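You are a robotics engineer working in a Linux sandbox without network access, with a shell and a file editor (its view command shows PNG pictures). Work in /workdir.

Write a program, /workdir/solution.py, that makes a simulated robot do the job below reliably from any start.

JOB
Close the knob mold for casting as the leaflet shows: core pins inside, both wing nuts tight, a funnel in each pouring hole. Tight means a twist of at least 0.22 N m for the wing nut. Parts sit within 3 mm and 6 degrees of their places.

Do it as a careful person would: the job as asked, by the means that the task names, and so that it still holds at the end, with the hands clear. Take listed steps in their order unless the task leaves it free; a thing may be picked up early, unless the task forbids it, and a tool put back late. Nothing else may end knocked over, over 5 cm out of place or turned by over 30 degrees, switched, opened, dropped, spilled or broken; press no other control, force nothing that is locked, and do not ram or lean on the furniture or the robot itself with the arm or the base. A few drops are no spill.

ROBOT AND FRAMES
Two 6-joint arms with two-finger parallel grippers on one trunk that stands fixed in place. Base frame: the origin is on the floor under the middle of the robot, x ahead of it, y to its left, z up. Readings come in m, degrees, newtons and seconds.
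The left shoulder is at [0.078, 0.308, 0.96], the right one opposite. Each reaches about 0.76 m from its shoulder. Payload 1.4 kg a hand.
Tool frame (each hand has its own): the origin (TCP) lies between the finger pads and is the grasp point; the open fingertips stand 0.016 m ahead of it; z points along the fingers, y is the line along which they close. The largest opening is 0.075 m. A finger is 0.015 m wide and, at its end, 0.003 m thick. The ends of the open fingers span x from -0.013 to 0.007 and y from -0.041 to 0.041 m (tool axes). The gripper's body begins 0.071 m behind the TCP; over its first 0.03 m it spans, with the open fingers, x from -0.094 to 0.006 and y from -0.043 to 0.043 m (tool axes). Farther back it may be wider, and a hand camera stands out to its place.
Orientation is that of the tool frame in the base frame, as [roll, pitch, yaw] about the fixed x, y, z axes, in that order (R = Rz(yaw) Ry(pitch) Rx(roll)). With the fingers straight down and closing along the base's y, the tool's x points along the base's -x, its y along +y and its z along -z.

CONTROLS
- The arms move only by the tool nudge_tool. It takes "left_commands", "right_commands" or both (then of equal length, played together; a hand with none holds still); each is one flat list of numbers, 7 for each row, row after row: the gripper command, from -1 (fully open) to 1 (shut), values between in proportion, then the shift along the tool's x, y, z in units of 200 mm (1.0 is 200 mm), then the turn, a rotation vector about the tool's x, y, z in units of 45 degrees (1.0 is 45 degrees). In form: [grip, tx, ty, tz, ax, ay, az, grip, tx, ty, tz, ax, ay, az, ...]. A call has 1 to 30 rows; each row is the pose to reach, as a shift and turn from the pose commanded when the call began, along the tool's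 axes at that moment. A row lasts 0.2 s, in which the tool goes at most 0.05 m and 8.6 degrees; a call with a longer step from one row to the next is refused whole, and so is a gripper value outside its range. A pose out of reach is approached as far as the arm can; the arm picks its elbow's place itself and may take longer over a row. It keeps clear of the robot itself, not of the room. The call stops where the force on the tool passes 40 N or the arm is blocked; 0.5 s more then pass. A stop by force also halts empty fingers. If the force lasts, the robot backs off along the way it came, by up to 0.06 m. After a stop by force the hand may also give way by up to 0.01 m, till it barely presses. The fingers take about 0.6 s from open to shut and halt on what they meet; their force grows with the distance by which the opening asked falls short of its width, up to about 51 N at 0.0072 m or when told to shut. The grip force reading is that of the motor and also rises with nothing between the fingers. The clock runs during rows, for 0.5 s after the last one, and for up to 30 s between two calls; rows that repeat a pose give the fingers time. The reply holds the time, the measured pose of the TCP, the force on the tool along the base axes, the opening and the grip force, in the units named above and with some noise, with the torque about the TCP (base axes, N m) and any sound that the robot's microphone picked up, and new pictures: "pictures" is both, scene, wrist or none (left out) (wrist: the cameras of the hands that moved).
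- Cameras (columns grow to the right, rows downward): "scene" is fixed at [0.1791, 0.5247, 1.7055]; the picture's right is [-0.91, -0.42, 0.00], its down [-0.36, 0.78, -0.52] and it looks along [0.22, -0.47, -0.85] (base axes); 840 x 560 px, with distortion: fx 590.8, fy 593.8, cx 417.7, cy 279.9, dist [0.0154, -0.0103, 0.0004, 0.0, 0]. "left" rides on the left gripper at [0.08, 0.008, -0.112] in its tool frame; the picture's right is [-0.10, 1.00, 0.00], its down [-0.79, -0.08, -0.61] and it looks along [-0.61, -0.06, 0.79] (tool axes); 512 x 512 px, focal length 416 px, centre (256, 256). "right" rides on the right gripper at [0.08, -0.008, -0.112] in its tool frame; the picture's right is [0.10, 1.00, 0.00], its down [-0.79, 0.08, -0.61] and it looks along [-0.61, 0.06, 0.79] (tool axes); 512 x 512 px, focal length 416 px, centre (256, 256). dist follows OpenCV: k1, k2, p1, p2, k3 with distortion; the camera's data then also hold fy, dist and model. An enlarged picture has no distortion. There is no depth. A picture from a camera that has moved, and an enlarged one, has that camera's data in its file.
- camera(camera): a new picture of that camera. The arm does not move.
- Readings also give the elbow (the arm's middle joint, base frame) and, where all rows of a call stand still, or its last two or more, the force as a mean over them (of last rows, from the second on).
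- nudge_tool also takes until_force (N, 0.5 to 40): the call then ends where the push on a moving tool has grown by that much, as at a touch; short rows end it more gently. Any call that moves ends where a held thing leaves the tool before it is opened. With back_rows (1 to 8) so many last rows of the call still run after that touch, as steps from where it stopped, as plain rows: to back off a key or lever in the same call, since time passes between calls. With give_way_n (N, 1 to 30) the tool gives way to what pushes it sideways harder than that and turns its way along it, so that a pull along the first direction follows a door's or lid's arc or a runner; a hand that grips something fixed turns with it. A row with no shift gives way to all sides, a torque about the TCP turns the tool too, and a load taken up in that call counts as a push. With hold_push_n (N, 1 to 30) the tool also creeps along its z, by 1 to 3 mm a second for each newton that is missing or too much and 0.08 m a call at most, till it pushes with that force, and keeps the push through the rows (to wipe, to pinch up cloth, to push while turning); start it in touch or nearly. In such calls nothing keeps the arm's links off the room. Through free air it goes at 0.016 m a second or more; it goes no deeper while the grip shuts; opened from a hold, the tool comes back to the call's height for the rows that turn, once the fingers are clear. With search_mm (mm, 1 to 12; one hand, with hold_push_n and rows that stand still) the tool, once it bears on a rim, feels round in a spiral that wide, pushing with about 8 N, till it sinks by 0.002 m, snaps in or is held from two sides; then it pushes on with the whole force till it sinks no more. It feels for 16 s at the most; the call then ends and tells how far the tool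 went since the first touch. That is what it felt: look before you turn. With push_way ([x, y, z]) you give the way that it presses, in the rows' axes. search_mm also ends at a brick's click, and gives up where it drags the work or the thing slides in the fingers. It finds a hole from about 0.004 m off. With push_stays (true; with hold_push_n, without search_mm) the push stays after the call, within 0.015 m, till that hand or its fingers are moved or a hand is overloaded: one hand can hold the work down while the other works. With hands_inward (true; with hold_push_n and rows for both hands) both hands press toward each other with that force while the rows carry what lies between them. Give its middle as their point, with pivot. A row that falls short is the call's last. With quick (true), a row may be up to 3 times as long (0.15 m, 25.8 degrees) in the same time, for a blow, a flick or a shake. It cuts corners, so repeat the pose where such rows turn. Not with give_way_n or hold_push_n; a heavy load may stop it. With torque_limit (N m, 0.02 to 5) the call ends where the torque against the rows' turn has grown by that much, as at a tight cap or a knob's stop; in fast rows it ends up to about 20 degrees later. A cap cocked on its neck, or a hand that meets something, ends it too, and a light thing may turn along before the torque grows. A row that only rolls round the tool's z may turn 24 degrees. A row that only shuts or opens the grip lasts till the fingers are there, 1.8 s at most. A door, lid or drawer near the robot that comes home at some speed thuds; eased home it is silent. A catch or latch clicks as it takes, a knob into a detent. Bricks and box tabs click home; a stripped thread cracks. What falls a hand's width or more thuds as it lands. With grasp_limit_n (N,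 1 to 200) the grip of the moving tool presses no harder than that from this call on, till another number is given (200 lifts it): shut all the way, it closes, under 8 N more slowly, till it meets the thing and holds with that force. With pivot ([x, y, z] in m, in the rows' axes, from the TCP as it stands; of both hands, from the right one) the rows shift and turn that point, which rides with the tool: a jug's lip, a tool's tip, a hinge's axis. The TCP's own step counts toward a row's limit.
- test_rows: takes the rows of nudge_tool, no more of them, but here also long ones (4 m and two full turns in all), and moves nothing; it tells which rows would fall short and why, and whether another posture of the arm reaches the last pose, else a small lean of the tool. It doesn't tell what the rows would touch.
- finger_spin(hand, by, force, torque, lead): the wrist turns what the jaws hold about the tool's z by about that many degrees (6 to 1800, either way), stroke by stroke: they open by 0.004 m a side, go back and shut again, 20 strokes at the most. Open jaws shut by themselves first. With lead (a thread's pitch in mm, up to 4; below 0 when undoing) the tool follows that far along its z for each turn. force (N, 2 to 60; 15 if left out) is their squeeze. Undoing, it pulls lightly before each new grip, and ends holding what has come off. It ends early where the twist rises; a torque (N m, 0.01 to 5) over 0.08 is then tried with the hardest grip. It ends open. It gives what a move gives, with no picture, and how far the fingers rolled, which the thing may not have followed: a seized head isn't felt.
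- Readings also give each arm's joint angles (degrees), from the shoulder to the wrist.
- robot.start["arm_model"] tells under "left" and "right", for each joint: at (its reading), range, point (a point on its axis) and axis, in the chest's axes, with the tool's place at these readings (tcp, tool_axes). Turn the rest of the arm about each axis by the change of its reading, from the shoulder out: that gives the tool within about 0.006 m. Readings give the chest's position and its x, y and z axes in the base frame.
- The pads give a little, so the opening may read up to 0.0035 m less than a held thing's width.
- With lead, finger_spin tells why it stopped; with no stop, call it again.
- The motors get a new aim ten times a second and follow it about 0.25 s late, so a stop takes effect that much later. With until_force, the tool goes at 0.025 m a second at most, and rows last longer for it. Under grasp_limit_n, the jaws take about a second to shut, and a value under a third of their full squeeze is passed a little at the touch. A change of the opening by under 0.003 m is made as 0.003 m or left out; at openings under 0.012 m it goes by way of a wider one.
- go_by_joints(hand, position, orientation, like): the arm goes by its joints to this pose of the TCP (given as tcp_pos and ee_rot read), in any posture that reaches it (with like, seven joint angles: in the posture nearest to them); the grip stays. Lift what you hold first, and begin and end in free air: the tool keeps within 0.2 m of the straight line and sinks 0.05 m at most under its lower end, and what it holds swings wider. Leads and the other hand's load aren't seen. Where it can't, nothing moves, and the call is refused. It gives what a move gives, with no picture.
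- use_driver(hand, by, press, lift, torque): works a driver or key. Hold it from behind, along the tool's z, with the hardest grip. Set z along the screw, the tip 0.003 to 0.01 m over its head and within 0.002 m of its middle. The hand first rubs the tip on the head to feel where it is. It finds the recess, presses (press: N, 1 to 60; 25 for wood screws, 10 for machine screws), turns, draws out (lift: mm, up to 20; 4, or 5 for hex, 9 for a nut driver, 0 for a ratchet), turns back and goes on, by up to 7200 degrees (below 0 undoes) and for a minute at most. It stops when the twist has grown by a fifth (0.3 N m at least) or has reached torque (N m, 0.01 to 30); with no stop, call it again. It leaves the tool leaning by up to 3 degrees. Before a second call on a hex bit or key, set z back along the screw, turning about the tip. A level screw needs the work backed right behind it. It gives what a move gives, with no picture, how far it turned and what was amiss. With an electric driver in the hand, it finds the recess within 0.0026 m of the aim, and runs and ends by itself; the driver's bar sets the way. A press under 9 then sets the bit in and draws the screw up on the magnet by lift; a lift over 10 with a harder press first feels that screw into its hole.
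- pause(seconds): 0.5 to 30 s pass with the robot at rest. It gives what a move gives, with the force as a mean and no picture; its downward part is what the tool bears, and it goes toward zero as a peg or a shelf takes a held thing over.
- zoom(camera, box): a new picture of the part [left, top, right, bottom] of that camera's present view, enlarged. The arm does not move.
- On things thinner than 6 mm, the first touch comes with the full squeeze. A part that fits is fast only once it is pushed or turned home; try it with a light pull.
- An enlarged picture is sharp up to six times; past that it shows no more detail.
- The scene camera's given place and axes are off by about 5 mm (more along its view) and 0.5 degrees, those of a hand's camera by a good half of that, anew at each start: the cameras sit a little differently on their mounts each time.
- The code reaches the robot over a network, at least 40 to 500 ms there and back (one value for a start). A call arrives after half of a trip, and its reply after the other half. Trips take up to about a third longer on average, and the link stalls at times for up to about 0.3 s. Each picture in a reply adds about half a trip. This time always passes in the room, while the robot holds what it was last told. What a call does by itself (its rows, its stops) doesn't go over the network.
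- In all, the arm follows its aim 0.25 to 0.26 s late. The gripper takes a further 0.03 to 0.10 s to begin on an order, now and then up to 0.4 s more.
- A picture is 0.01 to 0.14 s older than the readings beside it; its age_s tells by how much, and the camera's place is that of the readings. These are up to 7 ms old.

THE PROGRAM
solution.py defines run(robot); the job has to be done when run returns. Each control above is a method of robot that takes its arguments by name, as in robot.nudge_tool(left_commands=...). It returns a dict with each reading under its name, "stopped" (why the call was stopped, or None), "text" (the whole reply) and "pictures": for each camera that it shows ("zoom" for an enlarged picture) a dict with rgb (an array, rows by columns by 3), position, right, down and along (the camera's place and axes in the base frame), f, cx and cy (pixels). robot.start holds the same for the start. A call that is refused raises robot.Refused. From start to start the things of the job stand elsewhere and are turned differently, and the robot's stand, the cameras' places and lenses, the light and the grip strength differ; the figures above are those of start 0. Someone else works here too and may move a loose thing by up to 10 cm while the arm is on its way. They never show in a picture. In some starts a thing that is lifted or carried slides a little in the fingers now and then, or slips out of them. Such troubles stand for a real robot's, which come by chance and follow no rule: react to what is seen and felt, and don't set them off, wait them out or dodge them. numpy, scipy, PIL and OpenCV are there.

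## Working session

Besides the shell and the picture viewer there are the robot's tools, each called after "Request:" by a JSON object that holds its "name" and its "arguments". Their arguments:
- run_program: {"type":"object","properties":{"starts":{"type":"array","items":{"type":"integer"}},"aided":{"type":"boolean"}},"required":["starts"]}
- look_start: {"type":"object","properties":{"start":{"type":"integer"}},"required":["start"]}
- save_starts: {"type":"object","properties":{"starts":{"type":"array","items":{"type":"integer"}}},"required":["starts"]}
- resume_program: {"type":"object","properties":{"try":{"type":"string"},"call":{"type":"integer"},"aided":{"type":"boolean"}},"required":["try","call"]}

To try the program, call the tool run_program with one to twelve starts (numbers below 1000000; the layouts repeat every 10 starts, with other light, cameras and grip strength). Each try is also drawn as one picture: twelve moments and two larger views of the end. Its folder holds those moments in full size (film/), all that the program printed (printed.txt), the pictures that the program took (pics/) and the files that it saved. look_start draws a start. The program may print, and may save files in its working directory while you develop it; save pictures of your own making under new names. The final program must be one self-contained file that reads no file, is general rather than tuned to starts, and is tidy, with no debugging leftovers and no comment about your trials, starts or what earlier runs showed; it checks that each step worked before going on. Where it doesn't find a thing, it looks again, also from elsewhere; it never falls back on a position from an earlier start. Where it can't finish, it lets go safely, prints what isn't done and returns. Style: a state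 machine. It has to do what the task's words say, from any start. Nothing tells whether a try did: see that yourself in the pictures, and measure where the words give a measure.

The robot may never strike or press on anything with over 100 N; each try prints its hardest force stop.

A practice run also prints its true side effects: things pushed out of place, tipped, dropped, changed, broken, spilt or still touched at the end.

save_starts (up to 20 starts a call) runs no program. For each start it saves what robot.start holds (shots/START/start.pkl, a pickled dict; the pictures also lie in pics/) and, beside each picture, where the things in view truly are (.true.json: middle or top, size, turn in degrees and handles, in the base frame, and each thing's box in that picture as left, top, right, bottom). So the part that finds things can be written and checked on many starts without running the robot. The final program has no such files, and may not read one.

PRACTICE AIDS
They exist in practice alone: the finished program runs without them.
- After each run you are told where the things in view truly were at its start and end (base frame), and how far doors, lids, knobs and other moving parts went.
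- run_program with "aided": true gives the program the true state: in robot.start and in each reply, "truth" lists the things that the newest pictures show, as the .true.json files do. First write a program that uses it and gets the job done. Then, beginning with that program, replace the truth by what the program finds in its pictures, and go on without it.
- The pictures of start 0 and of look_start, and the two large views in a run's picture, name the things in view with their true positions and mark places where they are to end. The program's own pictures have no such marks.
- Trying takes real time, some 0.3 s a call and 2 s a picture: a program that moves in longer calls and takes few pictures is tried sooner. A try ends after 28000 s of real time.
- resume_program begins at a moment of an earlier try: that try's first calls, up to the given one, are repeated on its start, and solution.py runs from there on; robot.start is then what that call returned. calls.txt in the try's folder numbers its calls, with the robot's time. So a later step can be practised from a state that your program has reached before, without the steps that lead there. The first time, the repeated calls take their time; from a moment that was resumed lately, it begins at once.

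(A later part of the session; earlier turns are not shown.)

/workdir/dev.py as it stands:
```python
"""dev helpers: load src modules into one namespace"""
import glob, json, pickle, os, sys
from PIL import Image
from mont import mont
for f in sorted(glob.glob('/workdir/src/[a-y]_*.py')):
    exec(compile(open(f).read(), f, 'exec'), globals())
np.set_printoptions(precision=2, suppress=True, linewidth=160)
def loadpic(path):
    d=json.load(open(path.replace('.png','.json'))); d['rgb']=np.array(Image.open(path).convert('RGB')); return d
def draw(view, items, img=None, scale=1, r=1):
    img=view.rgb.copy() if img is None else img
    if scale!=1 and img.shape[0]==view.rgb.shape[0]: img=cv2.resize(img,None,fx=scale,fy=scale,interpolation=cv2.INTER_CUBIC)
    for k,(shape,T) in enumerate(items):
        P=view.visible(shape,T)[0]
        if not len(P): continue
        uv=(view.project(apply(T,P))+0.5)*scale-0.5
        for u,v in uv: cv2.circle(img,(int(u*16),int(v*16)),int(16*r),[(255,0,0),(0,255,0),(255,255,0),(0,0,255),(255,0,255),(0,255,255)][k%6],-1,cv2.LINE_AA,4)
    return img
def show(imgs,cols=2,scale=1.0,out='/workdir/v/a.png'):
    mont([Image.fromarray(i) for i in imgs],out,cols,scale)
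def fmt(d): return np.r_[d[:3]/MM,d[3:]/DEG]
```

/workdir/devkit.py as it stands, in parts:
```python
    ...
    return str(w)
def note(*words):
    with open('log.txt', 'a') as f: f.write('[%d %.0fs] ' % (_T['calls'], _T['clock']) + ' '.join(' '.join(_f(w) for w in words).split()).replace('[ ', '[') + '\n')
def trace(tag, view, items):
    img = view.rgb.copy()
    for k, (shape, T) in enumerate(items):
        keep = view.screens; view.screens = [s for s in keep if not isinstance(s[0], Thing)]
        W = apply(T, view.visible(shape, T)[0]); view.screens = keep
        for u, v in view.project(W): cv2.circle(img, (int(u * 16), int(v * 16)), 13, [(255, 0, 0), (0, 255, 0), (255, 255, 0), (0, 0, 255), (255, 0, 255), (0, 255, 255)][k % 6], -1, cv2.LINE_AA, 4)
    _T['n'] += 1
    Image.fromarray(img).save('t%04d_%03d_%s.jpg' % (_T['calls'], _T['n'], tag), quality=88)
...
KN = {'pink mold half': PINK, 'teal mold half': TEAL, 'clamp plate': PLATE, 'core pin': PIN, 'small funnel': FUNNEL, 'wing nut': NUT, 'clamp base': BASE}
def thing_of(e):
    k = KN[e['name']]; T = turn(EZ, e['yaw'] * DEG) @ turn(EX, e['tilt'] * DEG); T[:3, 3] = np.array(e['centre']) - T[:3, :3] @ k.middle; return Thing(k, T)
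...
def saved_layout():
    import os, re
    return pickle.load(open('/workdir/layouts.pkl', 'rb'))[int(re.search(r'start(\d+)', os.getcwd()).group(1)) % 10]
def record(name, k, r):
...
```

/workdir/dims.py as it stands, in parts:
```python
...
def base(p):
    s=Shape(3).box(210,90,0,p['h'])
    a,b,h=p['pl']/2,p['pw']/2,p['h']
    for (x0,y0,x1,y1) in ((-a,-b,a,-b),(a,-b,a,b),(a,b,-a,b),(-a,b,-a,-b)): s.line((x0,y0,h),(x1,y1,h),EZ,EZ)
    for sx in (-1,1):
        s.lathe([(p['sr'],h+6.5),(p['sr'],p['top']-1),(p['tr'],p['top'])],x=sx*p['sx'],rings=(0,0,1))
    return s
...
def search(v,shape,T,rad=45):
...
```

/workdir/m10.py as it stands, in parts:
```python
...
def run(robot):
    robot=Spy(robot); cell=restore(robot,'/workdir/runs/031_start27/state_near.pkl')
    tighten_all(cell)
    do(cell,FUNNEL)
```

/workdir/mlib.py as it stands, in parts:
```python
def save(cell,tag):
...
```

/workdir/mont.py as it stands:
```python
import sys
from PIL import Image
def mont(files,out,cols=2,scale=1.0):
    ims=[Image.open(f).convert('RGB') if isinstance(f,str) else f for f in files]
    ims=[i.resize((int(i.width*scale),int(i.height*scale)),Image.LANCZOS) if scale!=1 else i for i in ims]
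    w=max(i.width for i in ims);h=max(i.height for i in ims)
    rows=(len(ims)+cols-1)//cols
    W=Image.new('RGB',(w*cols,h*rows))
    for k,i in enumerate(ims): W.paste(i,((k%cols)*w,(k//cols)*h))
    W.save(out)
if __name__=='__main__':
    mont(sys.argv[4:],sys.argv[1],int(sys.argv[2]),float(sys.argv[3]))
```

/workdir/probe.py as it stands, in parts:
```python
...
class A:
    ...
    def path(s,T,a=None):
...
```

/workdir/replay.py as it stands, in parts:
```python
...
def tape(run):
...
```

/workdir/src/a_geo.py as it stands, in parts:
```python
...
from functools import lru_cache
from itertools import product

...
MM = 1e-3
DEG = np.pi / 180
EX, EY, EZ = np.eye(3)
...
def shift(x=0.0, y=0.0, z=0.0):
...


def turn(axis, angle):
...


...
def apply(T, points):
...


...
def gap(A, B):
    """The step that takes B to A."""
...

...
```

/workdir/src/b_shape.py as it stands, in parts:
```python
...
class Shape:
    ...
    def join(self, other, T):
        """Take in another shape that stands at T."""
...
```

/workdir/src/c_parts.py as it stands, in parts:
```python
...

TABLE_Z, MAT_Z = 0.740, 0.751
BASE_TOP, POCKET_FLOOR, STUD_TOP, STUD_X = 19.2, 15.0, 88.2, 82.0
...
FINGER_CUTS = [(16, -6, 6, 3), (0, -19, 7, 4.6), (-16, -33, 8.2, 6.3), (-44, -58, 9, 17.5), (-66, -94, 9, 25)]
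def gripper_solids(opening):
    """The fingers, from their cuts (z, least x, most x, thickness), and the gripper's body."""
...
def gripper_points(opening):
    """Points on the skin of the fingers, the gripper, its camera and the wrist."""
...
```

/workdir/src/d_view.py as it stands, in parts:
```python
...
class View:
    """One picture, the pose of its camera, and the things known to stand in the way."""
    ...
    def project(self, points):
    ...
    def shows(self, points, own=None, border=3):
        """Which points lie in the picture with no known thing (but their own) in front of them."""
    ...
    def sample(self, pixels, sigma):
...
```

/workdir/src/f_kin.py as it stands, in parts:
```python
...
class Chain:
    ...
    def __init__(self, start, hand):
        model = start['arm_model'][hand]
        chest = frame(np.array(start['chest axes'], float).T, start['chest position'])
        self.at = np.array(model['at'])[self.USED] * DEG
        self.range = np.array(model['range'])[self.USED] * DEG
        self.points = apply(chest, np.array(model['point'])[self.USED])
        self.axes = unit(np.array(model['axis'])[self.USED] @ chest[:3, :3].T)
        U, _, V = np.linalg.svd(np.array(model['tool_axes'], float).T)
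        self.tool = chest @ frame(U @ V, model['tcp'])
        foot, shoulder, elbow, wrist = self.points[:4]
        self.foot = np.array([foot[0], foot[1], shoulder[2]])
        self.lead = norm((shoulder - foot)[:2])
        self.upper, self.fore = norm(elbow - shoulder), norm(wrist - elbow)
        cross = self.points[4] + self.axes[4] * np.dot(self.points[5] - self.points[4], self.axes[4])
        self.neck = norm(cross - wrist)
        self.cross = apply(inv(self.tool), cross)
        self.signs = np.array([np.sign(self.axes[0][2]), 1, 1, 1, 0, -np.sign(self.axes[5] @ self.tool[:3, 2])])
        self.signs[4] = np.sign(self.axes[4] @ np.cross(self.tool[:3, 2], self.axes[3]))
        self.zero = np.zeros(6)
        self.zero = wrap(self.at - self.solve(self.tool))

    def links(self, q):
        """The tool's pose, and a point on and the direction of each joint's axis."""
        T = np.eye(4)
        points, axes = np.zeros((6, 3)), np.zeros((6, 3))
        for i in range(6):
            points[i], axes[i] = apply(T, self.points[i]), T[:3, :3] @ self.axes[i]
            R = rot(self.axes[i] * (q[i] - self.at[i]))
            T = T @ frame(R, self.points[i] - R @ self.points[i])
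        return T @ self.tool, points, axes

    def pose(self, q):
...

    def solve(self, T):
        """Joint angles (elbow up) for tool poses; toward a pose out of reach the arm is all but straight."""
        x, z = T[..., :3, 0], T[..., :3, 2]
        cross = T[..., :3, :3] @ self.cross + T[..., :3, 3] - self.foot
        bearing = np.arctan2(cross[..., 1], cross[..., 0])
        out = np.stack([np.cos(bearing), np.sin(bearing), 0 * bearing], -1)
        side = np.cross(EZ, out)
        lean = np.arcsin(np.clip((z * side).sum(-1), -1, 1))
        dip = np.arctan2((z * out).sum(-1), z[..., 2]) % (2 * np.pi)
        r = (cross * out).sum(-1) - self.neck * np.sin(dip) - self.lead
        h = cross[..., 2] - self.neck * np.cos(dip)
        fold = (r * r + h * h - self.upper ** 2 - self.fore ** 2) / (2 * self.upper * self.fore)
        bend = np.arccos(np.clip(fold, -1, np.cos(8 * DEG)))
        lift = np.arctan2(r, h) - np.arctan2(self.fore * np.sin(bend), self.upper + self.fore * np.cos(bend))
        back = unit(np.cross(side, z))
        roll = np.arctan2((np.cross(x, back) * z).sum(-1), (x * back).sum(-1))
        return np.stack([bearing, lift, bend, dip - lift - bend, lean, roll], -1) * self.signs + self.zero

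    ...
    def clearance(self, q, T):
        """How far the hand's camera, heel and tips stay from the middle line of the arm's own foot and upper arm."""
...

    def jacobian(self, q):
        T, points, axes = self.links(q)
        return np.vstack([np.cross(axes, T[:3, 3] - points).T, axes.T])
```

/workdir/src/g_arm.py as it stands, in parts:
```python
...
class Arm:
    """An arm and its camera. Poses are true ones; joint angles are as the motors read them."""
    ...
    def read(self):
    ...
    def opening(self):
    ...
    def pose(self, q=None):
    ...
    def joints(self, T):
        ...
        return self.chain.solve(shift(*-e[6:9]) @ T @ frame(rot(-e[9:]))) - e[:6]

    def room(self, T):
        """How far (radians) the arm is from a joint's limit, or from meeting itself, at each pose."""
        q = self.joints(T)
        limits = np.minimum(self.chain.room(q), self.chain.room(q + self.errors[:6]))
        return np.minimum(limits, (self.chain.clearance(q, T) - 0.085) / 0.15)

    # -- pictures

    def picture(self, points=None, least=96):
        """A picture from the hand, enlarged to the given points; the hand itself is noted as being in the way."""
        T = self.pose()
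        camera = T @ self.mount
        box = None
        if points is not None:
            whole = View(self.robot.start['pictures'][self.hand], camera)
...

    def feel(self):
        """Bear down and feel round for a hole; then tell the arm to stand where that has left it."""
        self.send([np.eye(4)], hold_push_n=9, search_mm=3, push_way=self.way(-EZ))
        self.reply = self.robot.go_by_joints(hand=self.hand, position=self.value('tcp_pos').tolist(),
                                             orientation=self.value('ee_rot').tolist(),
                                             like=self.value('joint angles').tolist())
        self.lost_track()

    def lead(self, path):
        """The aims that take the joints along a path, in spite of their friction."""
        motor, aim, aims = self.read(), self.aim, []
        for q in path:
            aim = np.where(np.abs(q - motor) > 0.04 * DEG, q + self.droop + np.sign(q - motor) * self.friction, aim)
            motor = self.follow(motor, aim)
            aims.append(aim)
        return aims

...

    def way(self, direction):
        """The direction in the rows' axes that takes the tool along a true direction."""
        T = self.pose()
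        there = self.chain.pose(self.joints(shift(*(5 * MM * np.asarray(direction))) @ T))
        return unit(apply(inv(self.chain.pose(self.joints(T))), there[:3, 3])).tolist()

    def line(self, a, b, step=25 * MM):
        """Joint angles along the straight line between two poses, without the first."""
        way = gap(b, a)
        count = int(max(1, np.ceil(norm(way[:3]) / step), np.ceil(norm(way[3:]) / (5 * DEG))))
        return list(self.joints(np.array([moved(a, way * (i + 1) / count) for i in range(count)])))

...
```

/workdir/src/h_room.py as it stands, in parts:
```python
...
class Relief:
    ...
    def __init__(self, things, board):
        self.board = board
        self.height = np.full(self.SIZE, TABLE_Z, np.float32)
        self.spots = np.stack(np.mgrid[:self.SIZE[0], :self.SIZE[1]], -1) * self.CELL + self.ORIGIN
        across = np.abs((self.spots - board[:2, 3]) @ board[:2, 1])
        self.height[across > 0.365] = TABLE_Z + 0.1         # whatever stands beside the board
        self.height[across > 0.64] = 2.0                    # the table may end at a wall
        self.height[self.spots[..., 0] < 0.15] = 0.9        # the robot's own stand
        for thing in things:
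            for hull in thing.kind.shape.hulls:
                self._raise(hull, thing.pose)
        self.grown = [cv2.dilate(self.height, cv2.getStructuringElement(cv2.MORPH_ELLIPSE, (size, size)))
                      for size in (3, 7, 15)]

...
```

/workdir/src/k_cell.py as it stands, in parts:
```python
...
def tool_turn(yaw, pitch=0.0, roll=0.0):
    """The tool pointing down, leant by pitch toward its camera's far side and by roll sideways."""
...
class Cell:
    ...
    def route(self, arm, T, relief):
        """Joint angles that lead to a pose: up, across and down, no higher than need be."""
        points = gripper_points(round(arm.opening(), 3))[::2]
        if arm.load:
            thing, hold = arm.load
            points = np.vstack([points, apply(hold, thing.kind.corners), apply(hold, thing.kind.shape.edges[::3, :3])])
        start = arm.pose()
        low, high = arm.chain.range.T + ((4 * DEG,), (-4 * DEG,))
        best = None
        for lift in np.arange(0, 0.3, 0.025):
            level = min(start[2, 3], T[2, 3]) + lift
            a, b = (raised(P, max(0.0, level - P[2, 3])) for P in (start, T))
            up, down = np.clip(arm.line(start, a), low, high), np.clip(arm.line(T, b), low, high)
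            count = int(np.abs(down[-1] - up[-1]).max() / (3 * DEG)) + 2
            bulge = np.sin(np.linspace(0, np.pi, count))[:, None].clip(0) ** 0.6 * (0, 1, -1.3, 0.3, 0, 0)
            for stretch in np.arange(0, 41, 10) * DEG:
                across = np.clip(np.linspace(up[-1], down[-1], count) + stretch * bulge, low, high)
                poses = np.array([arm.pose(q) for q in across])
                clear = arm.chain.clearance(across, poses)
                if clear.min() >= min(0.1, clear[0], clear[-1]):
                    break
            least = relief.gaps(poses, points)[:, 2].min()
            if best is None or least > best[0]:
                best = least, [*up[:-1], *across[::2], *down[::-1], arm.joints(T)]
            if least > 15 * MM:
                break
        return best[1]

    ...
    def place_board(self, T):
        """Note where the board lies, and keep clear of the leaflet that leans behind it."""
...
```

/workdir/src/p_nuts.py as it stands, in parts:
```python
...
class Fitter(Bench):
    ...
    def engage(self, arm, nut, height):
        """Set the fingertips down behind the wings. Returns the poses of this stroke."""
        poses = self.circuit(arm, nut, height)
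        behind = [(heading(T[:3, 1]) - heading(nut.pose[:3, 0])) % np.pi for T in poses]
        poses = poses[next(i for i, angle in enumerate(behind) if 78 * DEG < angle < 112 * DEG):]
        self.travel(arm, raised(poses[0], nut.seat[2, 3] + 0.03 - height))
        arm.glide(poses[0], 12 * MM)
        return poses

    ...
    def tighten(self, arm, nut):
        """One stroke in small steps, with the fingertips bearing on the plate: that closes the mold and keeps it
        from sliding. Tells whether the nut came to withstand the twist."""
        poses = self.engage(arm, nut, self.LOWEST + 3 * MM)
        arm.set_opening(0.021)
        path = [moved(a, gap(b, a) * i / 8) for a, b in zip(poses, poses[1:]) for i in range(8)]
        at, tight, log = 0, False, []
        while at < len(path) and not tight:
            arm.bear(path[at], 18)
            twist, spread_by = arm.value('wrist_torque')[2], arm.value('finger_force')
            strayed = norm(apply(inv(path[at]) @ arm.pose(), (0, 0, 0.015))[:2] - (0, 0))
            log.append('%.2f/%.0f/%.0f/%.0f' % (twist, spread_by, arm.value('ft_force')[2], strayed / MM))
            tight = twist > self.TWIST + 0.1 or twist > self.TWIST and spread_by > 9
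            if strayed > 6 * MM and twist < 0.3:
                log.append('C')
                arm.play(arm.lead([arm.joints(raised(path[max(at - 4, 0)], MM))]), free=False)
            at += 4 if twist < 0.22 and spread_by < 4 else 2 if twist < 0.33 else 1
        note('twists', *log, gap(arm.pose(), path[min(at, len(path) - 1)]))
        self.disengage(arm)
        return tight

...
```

Request:
{"name": "run_program", "arguments": {"starts": [27], "aided": true}}

```text
start 27: the program ran to its end; ended at 23 s after 84 calls; force stops 0; side effects: none; picture: runs/042_start27/film.png
truly, at the start (base frame, m): pink mold half middle [0.245, 0.315, 0.765], turned 51.0 degrees; teal mold half middle [0.507, 0.372, 0.765], turned -13.0 degrees; clamp plate middle [0.485, -0.105, 0.766], turned -90.0 degrees; core pin middle [0.417, 0.311, 0.766], turned -25.0 degrees; small funnel middle [0.387, -0.221, 0.773], turned -106.0 degrees; core pin middle [0.242, 0.13, 0.766], turned -57.0 degrees; small funnel middle [0.216, 0.028, 0.762], turned 160.0 degrees; wing nut middle [0.304, -0.131, 0.759], turned -162.0 degrees; wing nut middle [0.271, 0.084, 0.759], turned -11.0 degrees; clamp base middle [0.375, 0.085, 0.795], turned -90.0 degrees; mold project board middle [0.385, 0.085, 0.755], turned -90.0 degrees; mold leaflet middle [0.691, -0.016, 0.873], turned -82.0 degrees; green t-shirt middle [0.565, -0.424, 0.775], its own corners (two of the hem, then the upper outer ends) [[0.522, -0.424, 0.745], [0.565, -0.44, 0.745], [0.614, -0.504, 0.745], [0.554, -0.318, 0.747]], the middle of its top edge [0.616, -0.399, 0.745], 20% lying open
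truly, at the end (base frame, m): pink mold half middle [0.245, 0.315, 0.765], turned 51.0 degrees; teal mold half middle [0.507, 0.372, 0.765], turned -13.0 degrees; clamp plate middle [0.485, -0.105, 0.766], turned -90.0 degrees; core pin middle [0.417, 0.311, 0.766], turned -25.0 degrees; small funnel middle [0.387, -0.221, 0.773], turned -106.0 degrees; core pin middle [0.242, 0.13, 0.766], turned -57.0 degrees; small funnel middle [0.216, 0.028, 0.762], turned 160.0 degrees; wing nut middle [0.304, -0.131, 0.759], turned -162.0 degrees; wing nut middle [0.271, 0.084, 0.759], turned -11.0 degrees; clamp base middle [0.375, 0.085, 0.795], turned -90.0 degrees; mold project board middle [0.385, 0.085, 0.755], turned -90.0 degrees; mold leaflet middle [0.691, -0.016, 0.873], turned -82.0 degrees; green t-shirt middle [0.565, -0.424, 0.775], its own corners (two of the hem, then the upper outer ends) [[0.522, -0.424, 0.745], [0.565, -0.44, 0.745], [0.614, -0.504, 0.745], [0.554, -0.318, 0.747]], the middle of its top edge [0.616, -0.399, 0.745], 20% lying open
```

```bash
cd /workdir; python3 - <<'E'
import pickle,re
o=pickle.load(open('runs/042_start27/probe.pkl','rb'))
print(o[28][4][:700])
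E
```

```text
left hand would fall short: row 1, 2, 3, 4, 5, 6, 7, 8, 9, 10, 11, 12, 13, 14, 15, 16, 17, 18, 19, 20, 21, 22, 23, 24, 25 (row 1: joint 4 at its end (1 is at the shoulder); short by 0.029 m and 16.0 degrees; no clear posture reaches the last pose from here)
```

```bash
cd /workdir; python3 - <<'E'
import pickle,re
o=pickle.load(open('runs/042_start27/probe.pkl','rb'))
for y,yaw,pitch,z,t in o:
    m=re.search(r'short: row ([\d, ]+)\((.*?);',t)
    if not m: print(y,yaw,pitch,z,'OK' if 'short' not in t else t[:80]); continue
    rows=[int(a) for a in m.group(1).replace(',',' ').split()]
    if rows[0]>1: print(y,yaw,pitch,z,'x_ok %.2f'%(0.33-0.01*(rows[0]-3)),len(rows),m.group(2)[7:60])
E
```

```text
0.03 -130 20 0.77 x_ok 0.26 16  the arm would meet the robot's body
0.03 -130 20 0.82 x_ok 0.22 12  the arm would meet the robot's body
0.03 -130 20 0.87 x_ok 0.21 11  the arm would meet the robot's body
0.03 -130 20 0.92 OK
0.03 -100 20 0.77 x_ok 0.24 14  the arm would meet the robot's body
0.03 -100 20 0.82 x_ok 0.22 12  the arm would meet the robot's body
0.03 -100 20 0.87 x_ok 0.21 11  the arm would meet the robot's body
0.03 -100 20 0.92 OK
0.03 -70 20 0.77 x_ok 0.23 13  the arm would meet the robot's body
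0.03 -70 20 0.82 x_ok 0.23 13  the arm would meet the robot's body
0.03 -70 20 0.87 x_ok 0.21 11  the arm would meet the robot's body
0.03 -70 20 0.92 OK
0.03 -40 20 0.77 x_ok 0.27 17 the arm would meet the robot's body
0.03 -40 20 0.82 x_ok 0.22 12  the arm would meet the robot's body
0.03 -40 20 0.87 x_ok 0.19 9  the arm would meet the robot's body
0.03 -40 20 0.92 OK
0.03 -10 20 0.77 x_ok 0.30 20 the arm would meet the robot's body
0.03 -10 20 0.82 x_ok 0.20 10  the arm would meet the robot's body
0.03 -10 20 0.87 x_ok 0.18 8  the arm would meet the robot's body
0.03 -10 20 0.92 OK
0.03 20 0 0.77 x_ok 0.19 9  the arm would meet the robot's body
0.03 20 0 0.82 x_ok 0.19 9  the arm would meet the robot's body
0.03 20 0 0.87 x_ok 0.19 9  the arm would meet the robot's body
0.03 20 0 0.92 OK
0.03 20 20 0.77 x_ok 0.34 24 the arm would meet the other arm
0.03 20 20 0.82 x_ok 0.34 24 the arm would meet the other arm
0.03 20 20 0.87 x_ok 0.34 24 the arm would meet the other arm
0.03 20 20 0.92 x_ok 0.12 2  the arm would meet the robot's body
0.15 -130 0 0.77 x_ok 0.27 17 the arm would meet the robot's body
0.15 -130 0 0.82 x_ok 0.25 15  the arm would meet the robot's body
0.15 -100 0 0.77 x_ok 0.24 14  the arm would meet the robot's body
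0.15 -100 0 0.82 x_ok 0.23 13  the arm would meet the robot's body
0.15 -70 0 0.77 x_ok 0.23 13  the arm would meet the robot's body
0.15 -70 0 0.82 x_ok 0.22 12  the arm would meet the robot's body
0.15 -40 0 0.77 x_ok 0.21 11  the arm would meet the robot's body
0.15 -40 0 0.82 x_ok 0.21 11  the arm would meet the robot's body
0.15 -10 0 0.77 x_ok 0.18 8  the arm would meet the robot's body
0.15 -10 0 0.82 x_ok 0.18 8  the arm would meet the robot's body
0.15 20 0 0.77 x_ok 0.19 9  the arm would meet the robot's body
0.15 20 0 0.82 x_ok 0.19 9  the arm would meet the robot's body
```

```bash
cd /workdir; python3 - <<'E'
from dev import *
import pickle,re
o=pickle.load(open('runs/042_start27/probe.pkl','rb')); D=[]
for y,yaw,pitch,z,t in o:
    m=re.search(r'short: row ([\d, ]+)\((.*?);',t)
    if not m: D.append((y,yaw,pitch,z,0.09)); continue
    rows=[int(a) for a in m.group(1).replace(',',' ').split()]
    if rows[0]>1 and 'body' in m.group(2): D.append((y,yaw,pitch,z,0.33-0.01*(rows[0]-3)-0.005))
P=gripper_points(0.049)
def pred(X,Z,r):
    out=[]
    for y,yaw,pitch,z,x in D:
        W=apply(shift(0,y,z)@tool_turn(yaw,pitch),P); dz=np.maximum(W[:,2]-Z,0); m=dz<r
        out.append(max(0.09,(X+np.sqrt(r*r-dz[m]**2)-W[m,0]).max()) if m.any() else 0.09)
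    return np.array(out)
x=np.array([d[4] for d in D]); R=[]
for X in np.arange(0.12,0.18,0.005):
  for Z in np.arange(0.85,0.92,0.005):
    for r in (0.002,0.01,0.02,0.03): e=pred(X,Z,r)-x; R.append((np.abs(e).mean(),X,Z,r))
R.sort(); print(R[:5]); print(((pred(*R[0][1:])-x)*1000).round())
print(((pred(0.16,0.9,0.03)-x)*1000).round())
E
```

```text
[(np.float64(0.005881589020460013), np.float64(0.16500000000000004), np.float64(0.865), 0.002), (np.float64(0.006363753898298427), np.float64(0.16000000000000003), np.float64(0.855), 0.01), (np.float64(0.006375736561767425), np.float64(0.17000000000000004), np.float64(0.865), 0.002), (np.float64(0.006644910824819746), np.float64(0.16500000000000004), np.float64(0.86), 0.002), (np.float64(0.006848587781081688), np.float64(0.17000000000000004), np.float64(0.86), 0.002)]
[ -7.  -2.  -8.   0.  -7.  -6.  -8.   0.  10.  -8.  -9.   0.  21.  -0.   4.   0.  11.   5.   2.   0.   7.   4.  -2.   0. -25.   1. -10.  -2.  -8.  -8.  -6.
   1.  -5.   9.   8.   7.   4.]
[ 16.  52.  30. 127.  16.  32.  23. 128.  33.  32.  32. 126.  44.  92.  95. 119.  34. 132. 122. 106. 105.  99.  26. 115.  86.  24.  44.  21.  31.  19.  25.
  74.  68. 115. 109. 105.  99.]
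```

```bash
cd /workdir; cat dev.py | head -30; python3 - <<'E'
from dev import *
import pickle
from PIL import Image
ims=[]
for s in (7,0):
    st=pickle.load(open(f'shots/{s}/start.pkl','rb')); v=View(st['pictures']['scene']); im=v.rgb.copy()
    for z,c in((0.84,(255,0,0)),(0.88,(0,255,0))):
        for x in (0.14,):
            for p in v.project([(x,y,z) for y in np.arange(-.4,.41,.02)]): cv2.circle(im,tuple(int(a) for a in p),1,c,-1)
        for y in (0,.3,-.3):
            for p in v.project([(x,y,z) for x in np.arange(-.1,.14,.01)]): cv2.circle(im,tuple(int(a) for a in p),1,c,-1)
    ims.append(im[200:]); print(v.pose[:3,3])
Image.fromarray(np.vstack(ims)).save('v/a.png')
E
```

```text
"""dev helpers: load src modules into one namespace"""
import glob, json, pickle, os, sys
from PIL import Image
from mont import mont
for f in sorted(glob.glob('/workdir/src/[a-y]_*.py')):
    exec(compile(open(f).read(), f, 'exec'), globals())
np.set_printoptions(precision=2, suppress=True, linewidth=160)
def loadpic(path):
    d=json.load(open(path.replace('.png','.json'))); d['rgb']=np.array(Image.open(path).convert('RGB')); return d
def draw(view, items, img=None, scale=1, r=1):
    img=view.rgb.copy() if img is None else img
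    if scale!=1 and img.shape[0]==view.rgb.shape[0]: img=cv2.resize(img,None,fx=scale,fy=scale,interpolation=cv2.INTER_CUBIC)
    for k,(shape,T) in enumerate(items):
        P=view.visible(shape,T)[0]
        if not len(P): continue
        uv=(view.project(apply(T,P))+0.5)*scale-0.5
        for u,v in uv: cv2.circle(img,(int(u*16),int(v*16)),int(16*r),[(255,0,0),(0,255,0),(255,255,0),(0,0,255),(255,0,255),(0,255,255)][k%6],-1,cv2.LINE_AA,4)
    return img
def show(imgs,cols=2,scale=1.0,out='/workdir/v/a.png'):
    mont([Image.fromarray(i) for i in imgs],out,cols,scale)
def fmt(d): return np.r_[d[:3]/MM,d[3:]/DEG]
[0.12 0.08 1.8 ]
[0.18 0.52 1.71]
```

View /workdir/v/a.png

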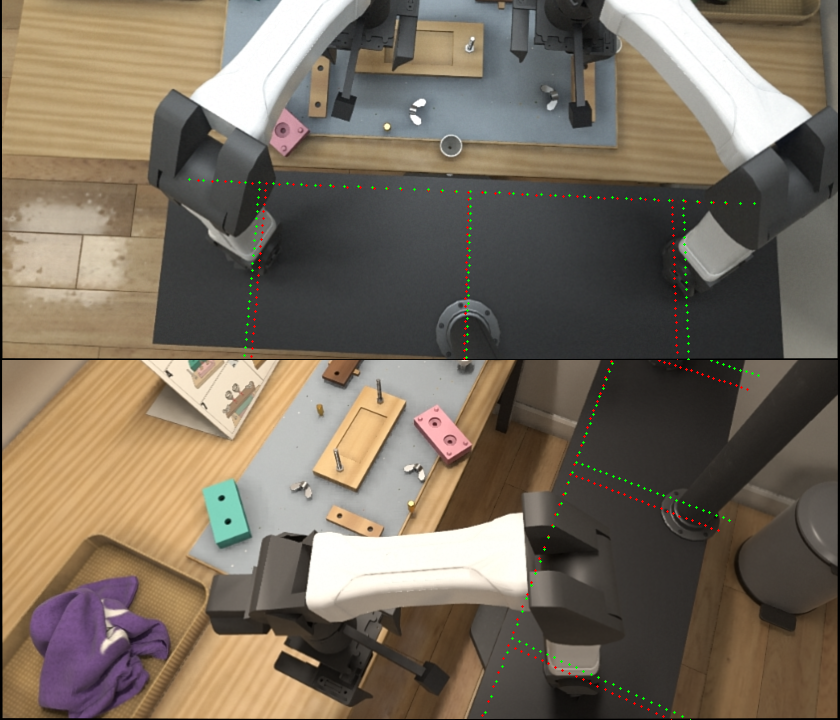

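```bash
cd /workdir; python3 - <<'E'
import re
def sub(f,a,b):
    s=open(f).read(); assert a in s,(f,a); open(f,'w').write(s.replace(a,b))
def between(f,a,b,new):
    s=open(f).read(); i=s.index(a); j=s.index(b,i); open(f,'w').write(s[:i]+new+s[j:])
f='src/f_kin.py'
sub(f,'''        U, _, V = np.linalg.svd(np.array(model['tool_axes']''','''        self.twists = np.zeros((6, 4, 4))
        self.twists[:, :3, :3] = np.cross(np.eye(3), self.axes[:, None])
        self.twists[:, :3, 3] = np.cross(self.points, self.axes)
        U, _, V = np.linalg.svd(np.array(model['tool_axes']''')
between(f,'    def links(self, q):','    def solve(','''    def links(self, q):
        """How each joint's link has moved from where the model has it."""
        angle = (q - self.at)[..., None, None]
        turns = np.eye(4) + np.sin(angle) * self.twists + (1 - np.cos(angle)) * (self.twists @ self.twists)
        return list(accumulate(np.moveaxis(turns, -3, 0), np.matmul))

    def pose(self, q):
        return self.links(q)[-1] @ self.tool

''')
between(f,'    def jacobian(self, q):','        return np.vstack([np.cross(axes','''    def headroom(self, q, opening):
        """How far the fingers and the gripper's body stay from the zone that the robot keeps clear round its stand."""
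        points = [(x * MM, side * (opening / 2 + thick * MM), z * MM, 1)
                  for z, *ends, thick in FINGER_CUTS for x in ends for side in (-1, 1)]
        world = points @ np.swapaxes(self.pose(q), -1, -2)
        return np.maximum(world[..., 0] - STAND_X - 10 * MM, world[..., 2] - STAND_Z - 28 * MM).min(-1)

    def jacobian(self, q):
        links = np.array(self.links(q))
        T, axes = links[-1] @ self.tool, np.einsum('nij,nj->ni', links[:, :3, :3], self.axes)
        points = np.einsum('nij,nj->ni', links[:, :3, :3], self.points) + links[:, :3, 3]
''')
sub('src/a_geo.py','import product','import accumulate, product')
sub('src/c_parts.py','TABLE_Z, MAT_Z = 0.740, 0.751','TABLE_Z, MAT_Z, STAND_X, STAND_Z = 0.740, 0.751, 0.16, 0.84')
sub('src/h_room.py',"self.height[self.spots[..., 0] < 0.15] = 0.9        # the robot's own stand","self.height[self.spots[..., 0] < STAND_X] = STAND_Z + 5 * MM")
f='src/g_arm.py'
between(f,'    def room(self, T):','    # -- pictures','''    def room(self, T, opening=0.05):
        """How far (radians) the arm is from a joint's limit, or from meeting the robot, at each pose."""
        q = self.joints(T)
        limits = np.minimum(self.chain.room(q), self.chain.room(q + self.errors[:6]))
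        return np.minimum(limits, np.minimum(self.chain.clearance(q, T) - 0.085, self.chain.headroom(q, opening)) / 0.15)

''')
between(f,'    def feel(self):','    def lead(','')
between(f,'    def way(self, direction):','    def line(','')
sub('src/k_cell.py',"poses = np.array([arm.pose(q) for q in across])","poses = arm.pose(across)")
f='src/p_nuts.py'
sub(f,'78 * DEG < angle','70 * DEG < angle')
sub(f,"strayed > 6 * MM","strayed > 8 * MM")
sub(f,"(0, 0, 0.015))[:2] - (0, 0))","(0, 0, 0.015))[:2])")
sub(f,"for i in range(8)]\n","for i in range(8)] + [poses[-1]]\n")
E
python3 - <<'E'
from dev import *
import pickle,time
st=pickle.load(open('shots/7/start.pkl','rb'))
class R: start=st
a=Arm(R,'left'); q=a.read(); print(a.pose()[:3,3],st['left_tcp_pos']); q2=q+np.random.randn(5,6)*.2
print(np.abs(a.chain.solve(a.chain.pose(q2))-q2).max())
J=a.chain.jacobian(q); print(np.abs(np.array([gap(a.chain.pose(q+1e-6*e),a.chain.pose(q))/1e-6 for e in np.eye(6)]).T-J).max())
print([round(a.room(shift(0.21,0.01,.78)@tool_turn(y))/DEG) for y in range(-90,91,15)])
import replay
def sweep(run):
    s=pickle.load(open(run+'/state_cal.pkl','rb')); R.start=s['start']; arms={h:Arm(R,h) for h in('left','right')}
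    for arm,d in zip(arms.values(),s['arms']): arm.__dict__.update(d)
    V=[];last=None
    for n,k,r in replay.tape(run):
        if n=='camera': V.append((k['camera'],r,last))
        else: last=r
    out=[]
    for h,r,last in V[-8:]:
        arm=arms[h]; arm.reply=last; v=View(r['pictures'][h],arm.pose()@arm.mount); out.append(v)
    return out
show([v.rgb for v in sweep('runs/027_start43')],4,0.7)
E
```

```text
[0.3  0.14 0.97] [0.3026, 0.1416, 0.9749]
8.76990942821898e-05
1.2183519132458187e-07
[-4, -4, -3, -1, 3, 7, 12, 7, 3, -1, -3, -14, -31]
```

View /workdir/v/a.png

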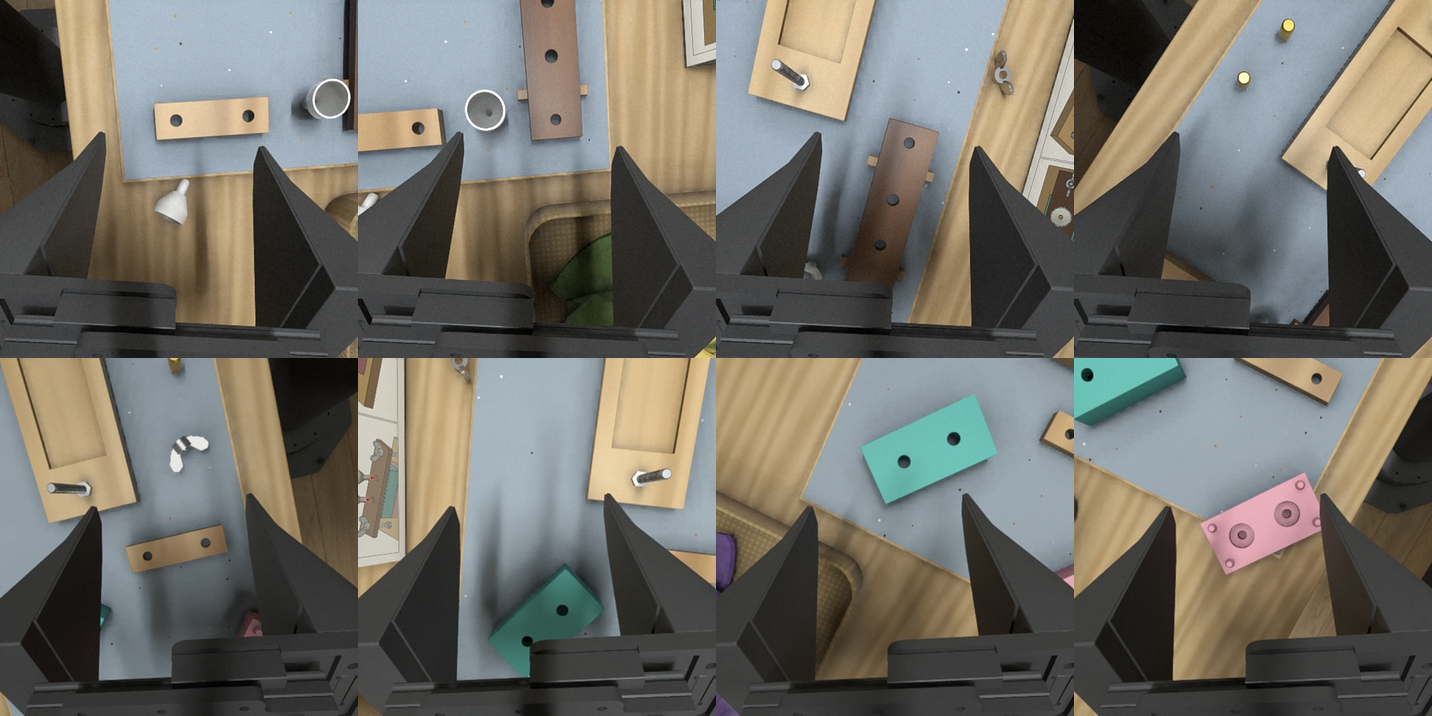

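```bash
cd /workdir; python3 - <<'E'
from dev import *
L=pickle.load(open('layouts.pkl','rb'))
for s in range(10):
    b=[e for e in L[s] if 'base' in e['name']][0]['centre']
    print(s,b[:2],' '.join('%s(%d,%d,%d|%s)'%(e['name'].split()[-1 if 'mold' not in e['name'] else 0][:4],(e['centre'][0]-b[0]-.01)*1e3,(e['centre'][1]-b[1])*1e3,e['centre'][2]*1e3,e.get('tilt')) for e in L[s] if any(k in e['name'] for k in('half','pin','funnel','nut','plate'))))
print([ (e['name'],e['centre'],e.get('size')) for e in L[3] if 'basket' in e['name'] or 'leaf' in e['name']])
for s in range(10):
    b=[e for e in L[s] if 'base' in e['name']][0]['centre']
    print(s,[(e['name'][-8:],round(e['centre'][0]-b[0]-.01,2),round(e['centre'][1]-b[1],2),e.get('yaw')) for e in L[s] if not any(k in e['name'] for k in('half','pin','funnel','nut','plate','base','board'))])
E
```

```text
0 [0.525, 0.035] pink(-148,-67,765|0) teal(131,238,765|0) plat(99,-190,766|0) pin(-158,95,766|0) funn(-121,-239,773|0) pin(87,-18,766|0) funn(-167,-312,762|0) nut(-134,23,759|90) nut(36,141,759|90)
1 [0.525, 0.035] pink(-131,-34,765|0) teal(130,9,765|0) plat(99,-190,766|0) pin(108,94,766|0) funn(-172,-329,762|0) pin(25,204,766|0) funn(3,-320,773|0) nut(-133,-270,759|90) nut(-151,56,759|90)
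2 [0.525, 0.085] pink(-124,258,765|0) teal(106,-9,765|0) plat(99,-190,766|0) pin(-28,204,766|0) funn(-172,15,762|0) pin(-152,-99,766|0) funn(32,-261,773|0) nut(-146,-157,759|90) nut(-155,-224,759|90)
3 [0.425, 0.085] pink(-127,302,765|0) teal(61,232,765|0) plat(100,-190,766|0) pin(-119,-8,766|0) funn(36,-261,773|0) pin(-126,-67,766|0) funn(-102,-350,752|70) nut(-111,68,759|90) nut(175,-16,751|0)
4 [0.475, 0.035] pink(23,205,765|0) teal(146,179,765|0) plat(99,-190,766|0) pin(72,295,766|0) funn(-104,-322,773|0) pin(-65,276,766|0) funn(-90,-63,773|0) nut(-141,12,759|90) nut(84,-32,759|90)
5 [0.525, 0.035] pink(-147,79,765|0) teal(-80,280,765|0) plat(99,-190,766|0) pin(-139,-103,766|0) funn(-141,-280,773|0) pin(-129,-66,766|0) funn(-96,-3,773|0) nut(113,-58,759|90) nut(-170,-6,751|109)
6 [0.425, 0.185] pink(23,203,765|0) teal(137,60,765|0) plat(100,-190,766|0) pin(95,298,766|0) funn(9,-248,773|0) pin(19,316,766|0) funn(-25,-320,773|0) nut(-105,-31,759|90) nut(-167,23,750|81)
7 [0.375, 0.085] pink(-140,229,765|0) teal(122,287,765|0) plat(99,-190,766|0) pin(31,225,766|0) funn(2,-306,773|0) pin(-143,45,766|0) funn(-169,-57,762|0) nut(-81,-216,759|90) nut(-113,-1,759|90)
8 [0.375, 0.185] pink(-101,291,765|0) teal(39,223,765|0) plat(99,-190,766|0) pin(188,161,746|90) funn(167,-173,762|0) pin(82,38,766|0) funn(168,-260,762|0) nut(-48,-183,759|90) nut(33,-235,759|90)
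9 [0.425, 0.035] pink(-19,326,765|0) teal(132,120,765|0) plat(100,-190,766|0) pin(69,-66,766|0) funn(-49,-165,773|0) pin(72,112,766|0) funn(-186,-291,752|70) nut(2,-157,759|90) nut(-93,-27,759|90)
[]
0 []
1 []
2 []
3 []
4 []
5 []
6 []
7 [(' leaflet', 0.31, -0.1, -82.0), (' t-shirt', 0.18, -0.51, None)]
8 [(' t-shirt', 0.18, -0.51, None), ('t basket', 0.18, -0.51, -90.0), (' leaflet', 0.31, 0.05, -91.0)]
9 [(' t-shirt', 0.19, 0.51, None), ('t basket', 0.18, 0.51, -90.0), (' t-shirt', 0.18, -0.51, None), (' leaflet', 0.29, 0.08, -92.0)]
```

```bash
cd /workdir; cat > sv.py <<'E'
"""offline access to survey tapes"""
from dev import *
import replay
exec(open('/workdir/devkit.py').read().replace('def note(','def _note(').replace('def trace(','def _trace('),globals())
RUNS=['026_start30','026_start31','026_start32','027_start43','026_start34','027_start45','027_start46','027_start47','027_start48','027_start49','026_start35','026_start38']
LAY=pickle.load(open('/workdir/layouts.pkl','rb'))
def load(run,Job=None):
    c=f'/workdir/v/sv_{run}.pkl'
    if not os.path.exists(c):
        V=[];last=None
        for n,k,r in replay.tape('/workdir/runs/'+run):
            if n=='camera': V.append((k['camera'],r['pictures'][k['camera']],{a:b for a,b in (last or r).items() if a!='pictures'}))
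            elif n!='zoom': last=r
        pickle.dump(V[-8:],open(c,'wb'))
    s=pickle.load(open(f'/workdir/runs/{run}/state_cal.pkl','rb'))
    class R: start=s['start']
    cell=(Job or Cell)(R)
    for a,d in zip(cell.arms,s['arms']): a.__dict__.update(d)
    cell.base.pose=[p for n,p,_ in s['things'] if 'base' in n][0]; cell.place_board(cell.base.pose@turn(EZ,np.pi/2))
    views=[]
    for h,p,last in pickle.load(open(c,'rb')):
        a=cell.arms[h=='right']; a.reply=last; v=View(p,a.pose()@a.mount); v.screens.append((a,gripper_solids(a.opening()),a.pose(),MM)); views.append(v)
    L=LAY[int(run[9:])%10]; b=[e for e in L if 'base' in e['name']][0]['centre']
    true=[thing_of(e) for e in L if e['name'] in KN and 'base' not in e['name']]
    for t in true: t.pose=shift(*(cell.base.pose[:2,3]-b[:2]))@t.pose
    return cell,views,true
E
python3 - <<'E'
from sv import *
def hsv(c): 
    h=cv2.cvtColor(np.float32(c).reshape(1,1,3)/255,cv2.COLOR_RGB2HSV).ravel(); return h
S={}
for run in RUNS:
    cell,views,true=load(run)
    g=apply(cell.board.pose,[(x,y,0) for x in np.arange(-.15,.15,.01) for y in np.arange(-.32,.32,.01)])
    for v in views:
        mat=np.median(v.sample(v.project(g[v.shows(g)])[None],1.5)[0],0); S.setdefault('mat',[]).append(np.r_[hsv(mat),hsv(mat)])
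        for t in true:
            P=apply(t.pose,np.vstack([h.centre+.5*(h.corners-h.centre) for h in t.shape.hulls]))
            if v.shows(P).all():
                c=np.median(v.sample(v.project(P)[None],1.5)[0],0); S.setdefault(t.kind.name,[]).append(np.r_[hsv(c),hsv(c/mat*(140,152,168))])
for k,a in S.items():
    a=np.array(a); a[:,[0,3]]=(a[:,[0,3]]+60)%360-60; print(k,len(a)); print(np.percentile(a,[0,5,50,95,100],axis=0).T.round(2).tolist())
E
```

```text
mat 96
[[-32.83, 31.33, 115.71, 211.58, 272.8], [0.02, 0.03, 0.09, 0.17, 0.25], [0.41, 0.45, 0.59, 0.75, 0.82], [-32.83, 31.33, 115.71, 211.58, 272.8], [0.02, 0.03, 0.09, 0.17, 0.25], [0.41, 0.45, 0.59, 0.75, 0.82]]
funnel 29
[[27.3, 31.61, 45.98, 203.08, 209.79], [0.01, 0.02, 0.08, 0.24, 0.33], [0.21, 0.28, 0.46, 0.55, 0.62], [-18.37, 13.55, 218.75, 241.04, 251.53], [0.01, 0.05, 0.1, 0.25, 0.29], [0.29, 0.31, 0.46, 0.67, 0.7]]
clamp plate 3
[[23.54, 23.57, 23.77, 25.07, 25.21], [0.33, 0.34, 0.36, 0.36, 0.36], [0.32, 0.34, 0.48, 0.51, 0.51], [2.93, 6.37, 37.33, 39.46, 39.7], [0.17, 0.18, 0.2, 0.21, 0.21], [0.29, 0.31, 0.56, 0.57, 0.57]]
core pin 30
[[27.44, 32.04, 49.92, 206.34, 213.11], [0.03, 0.04, 0.24, 0.52, 0.59], [0.26, 0.33, 0.54, 0.93, 0.98], [27.39, 41.09, 134.27, 245.42, 274.4], [0.01, 0.03, 0.19, 0.43, 0.49], [0.27, 0.33, 0.56, 0.99, 1.05]]
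pink mold half 8
[[-43.45, -34.2, -11.08, -6.01, -5.63], [0.1, 0.15, 0.28, 0.33, 0.35], [0.46, 0.53, 0.74, 0.81, 0.83], [-48.47, -48.38, -26.12, 286.2, 292.59], [0.12, 0.15, 0.26, 0.28, 0.29], [0.48, 0.52, 0.71, 0.81, 0.82]]
wing nut 27
[[-54.38, 26.79, 154.31, 222.55, 249.22], [0.0, 0.01, 0.05, 0.2, 0.37], [0.28, 0.35, 0.55, 0.74, 0.85], [17.51, 214.12, 225.82, 235.96, 271.3], [0.08, 0.13, 0.18, 0.3, 0.34], [0.27, 0.38, 0.63, 0.82, 1.11]]
teal mold half 11
[[166.46, 166.71, 170.71, 175.78, 176.75], [0.38, 0.39, 0.42, 0.45, 0.45], [0.43, 0.54, 0.75, 0.8, 0.84], [179.64, 179.95, 181.25, 192.86, 192.89], [0.39, 0.39, 0.43, 0.52, 0.52], [0.47, 0.57, 0.7, 0.86, 0.89]]
```

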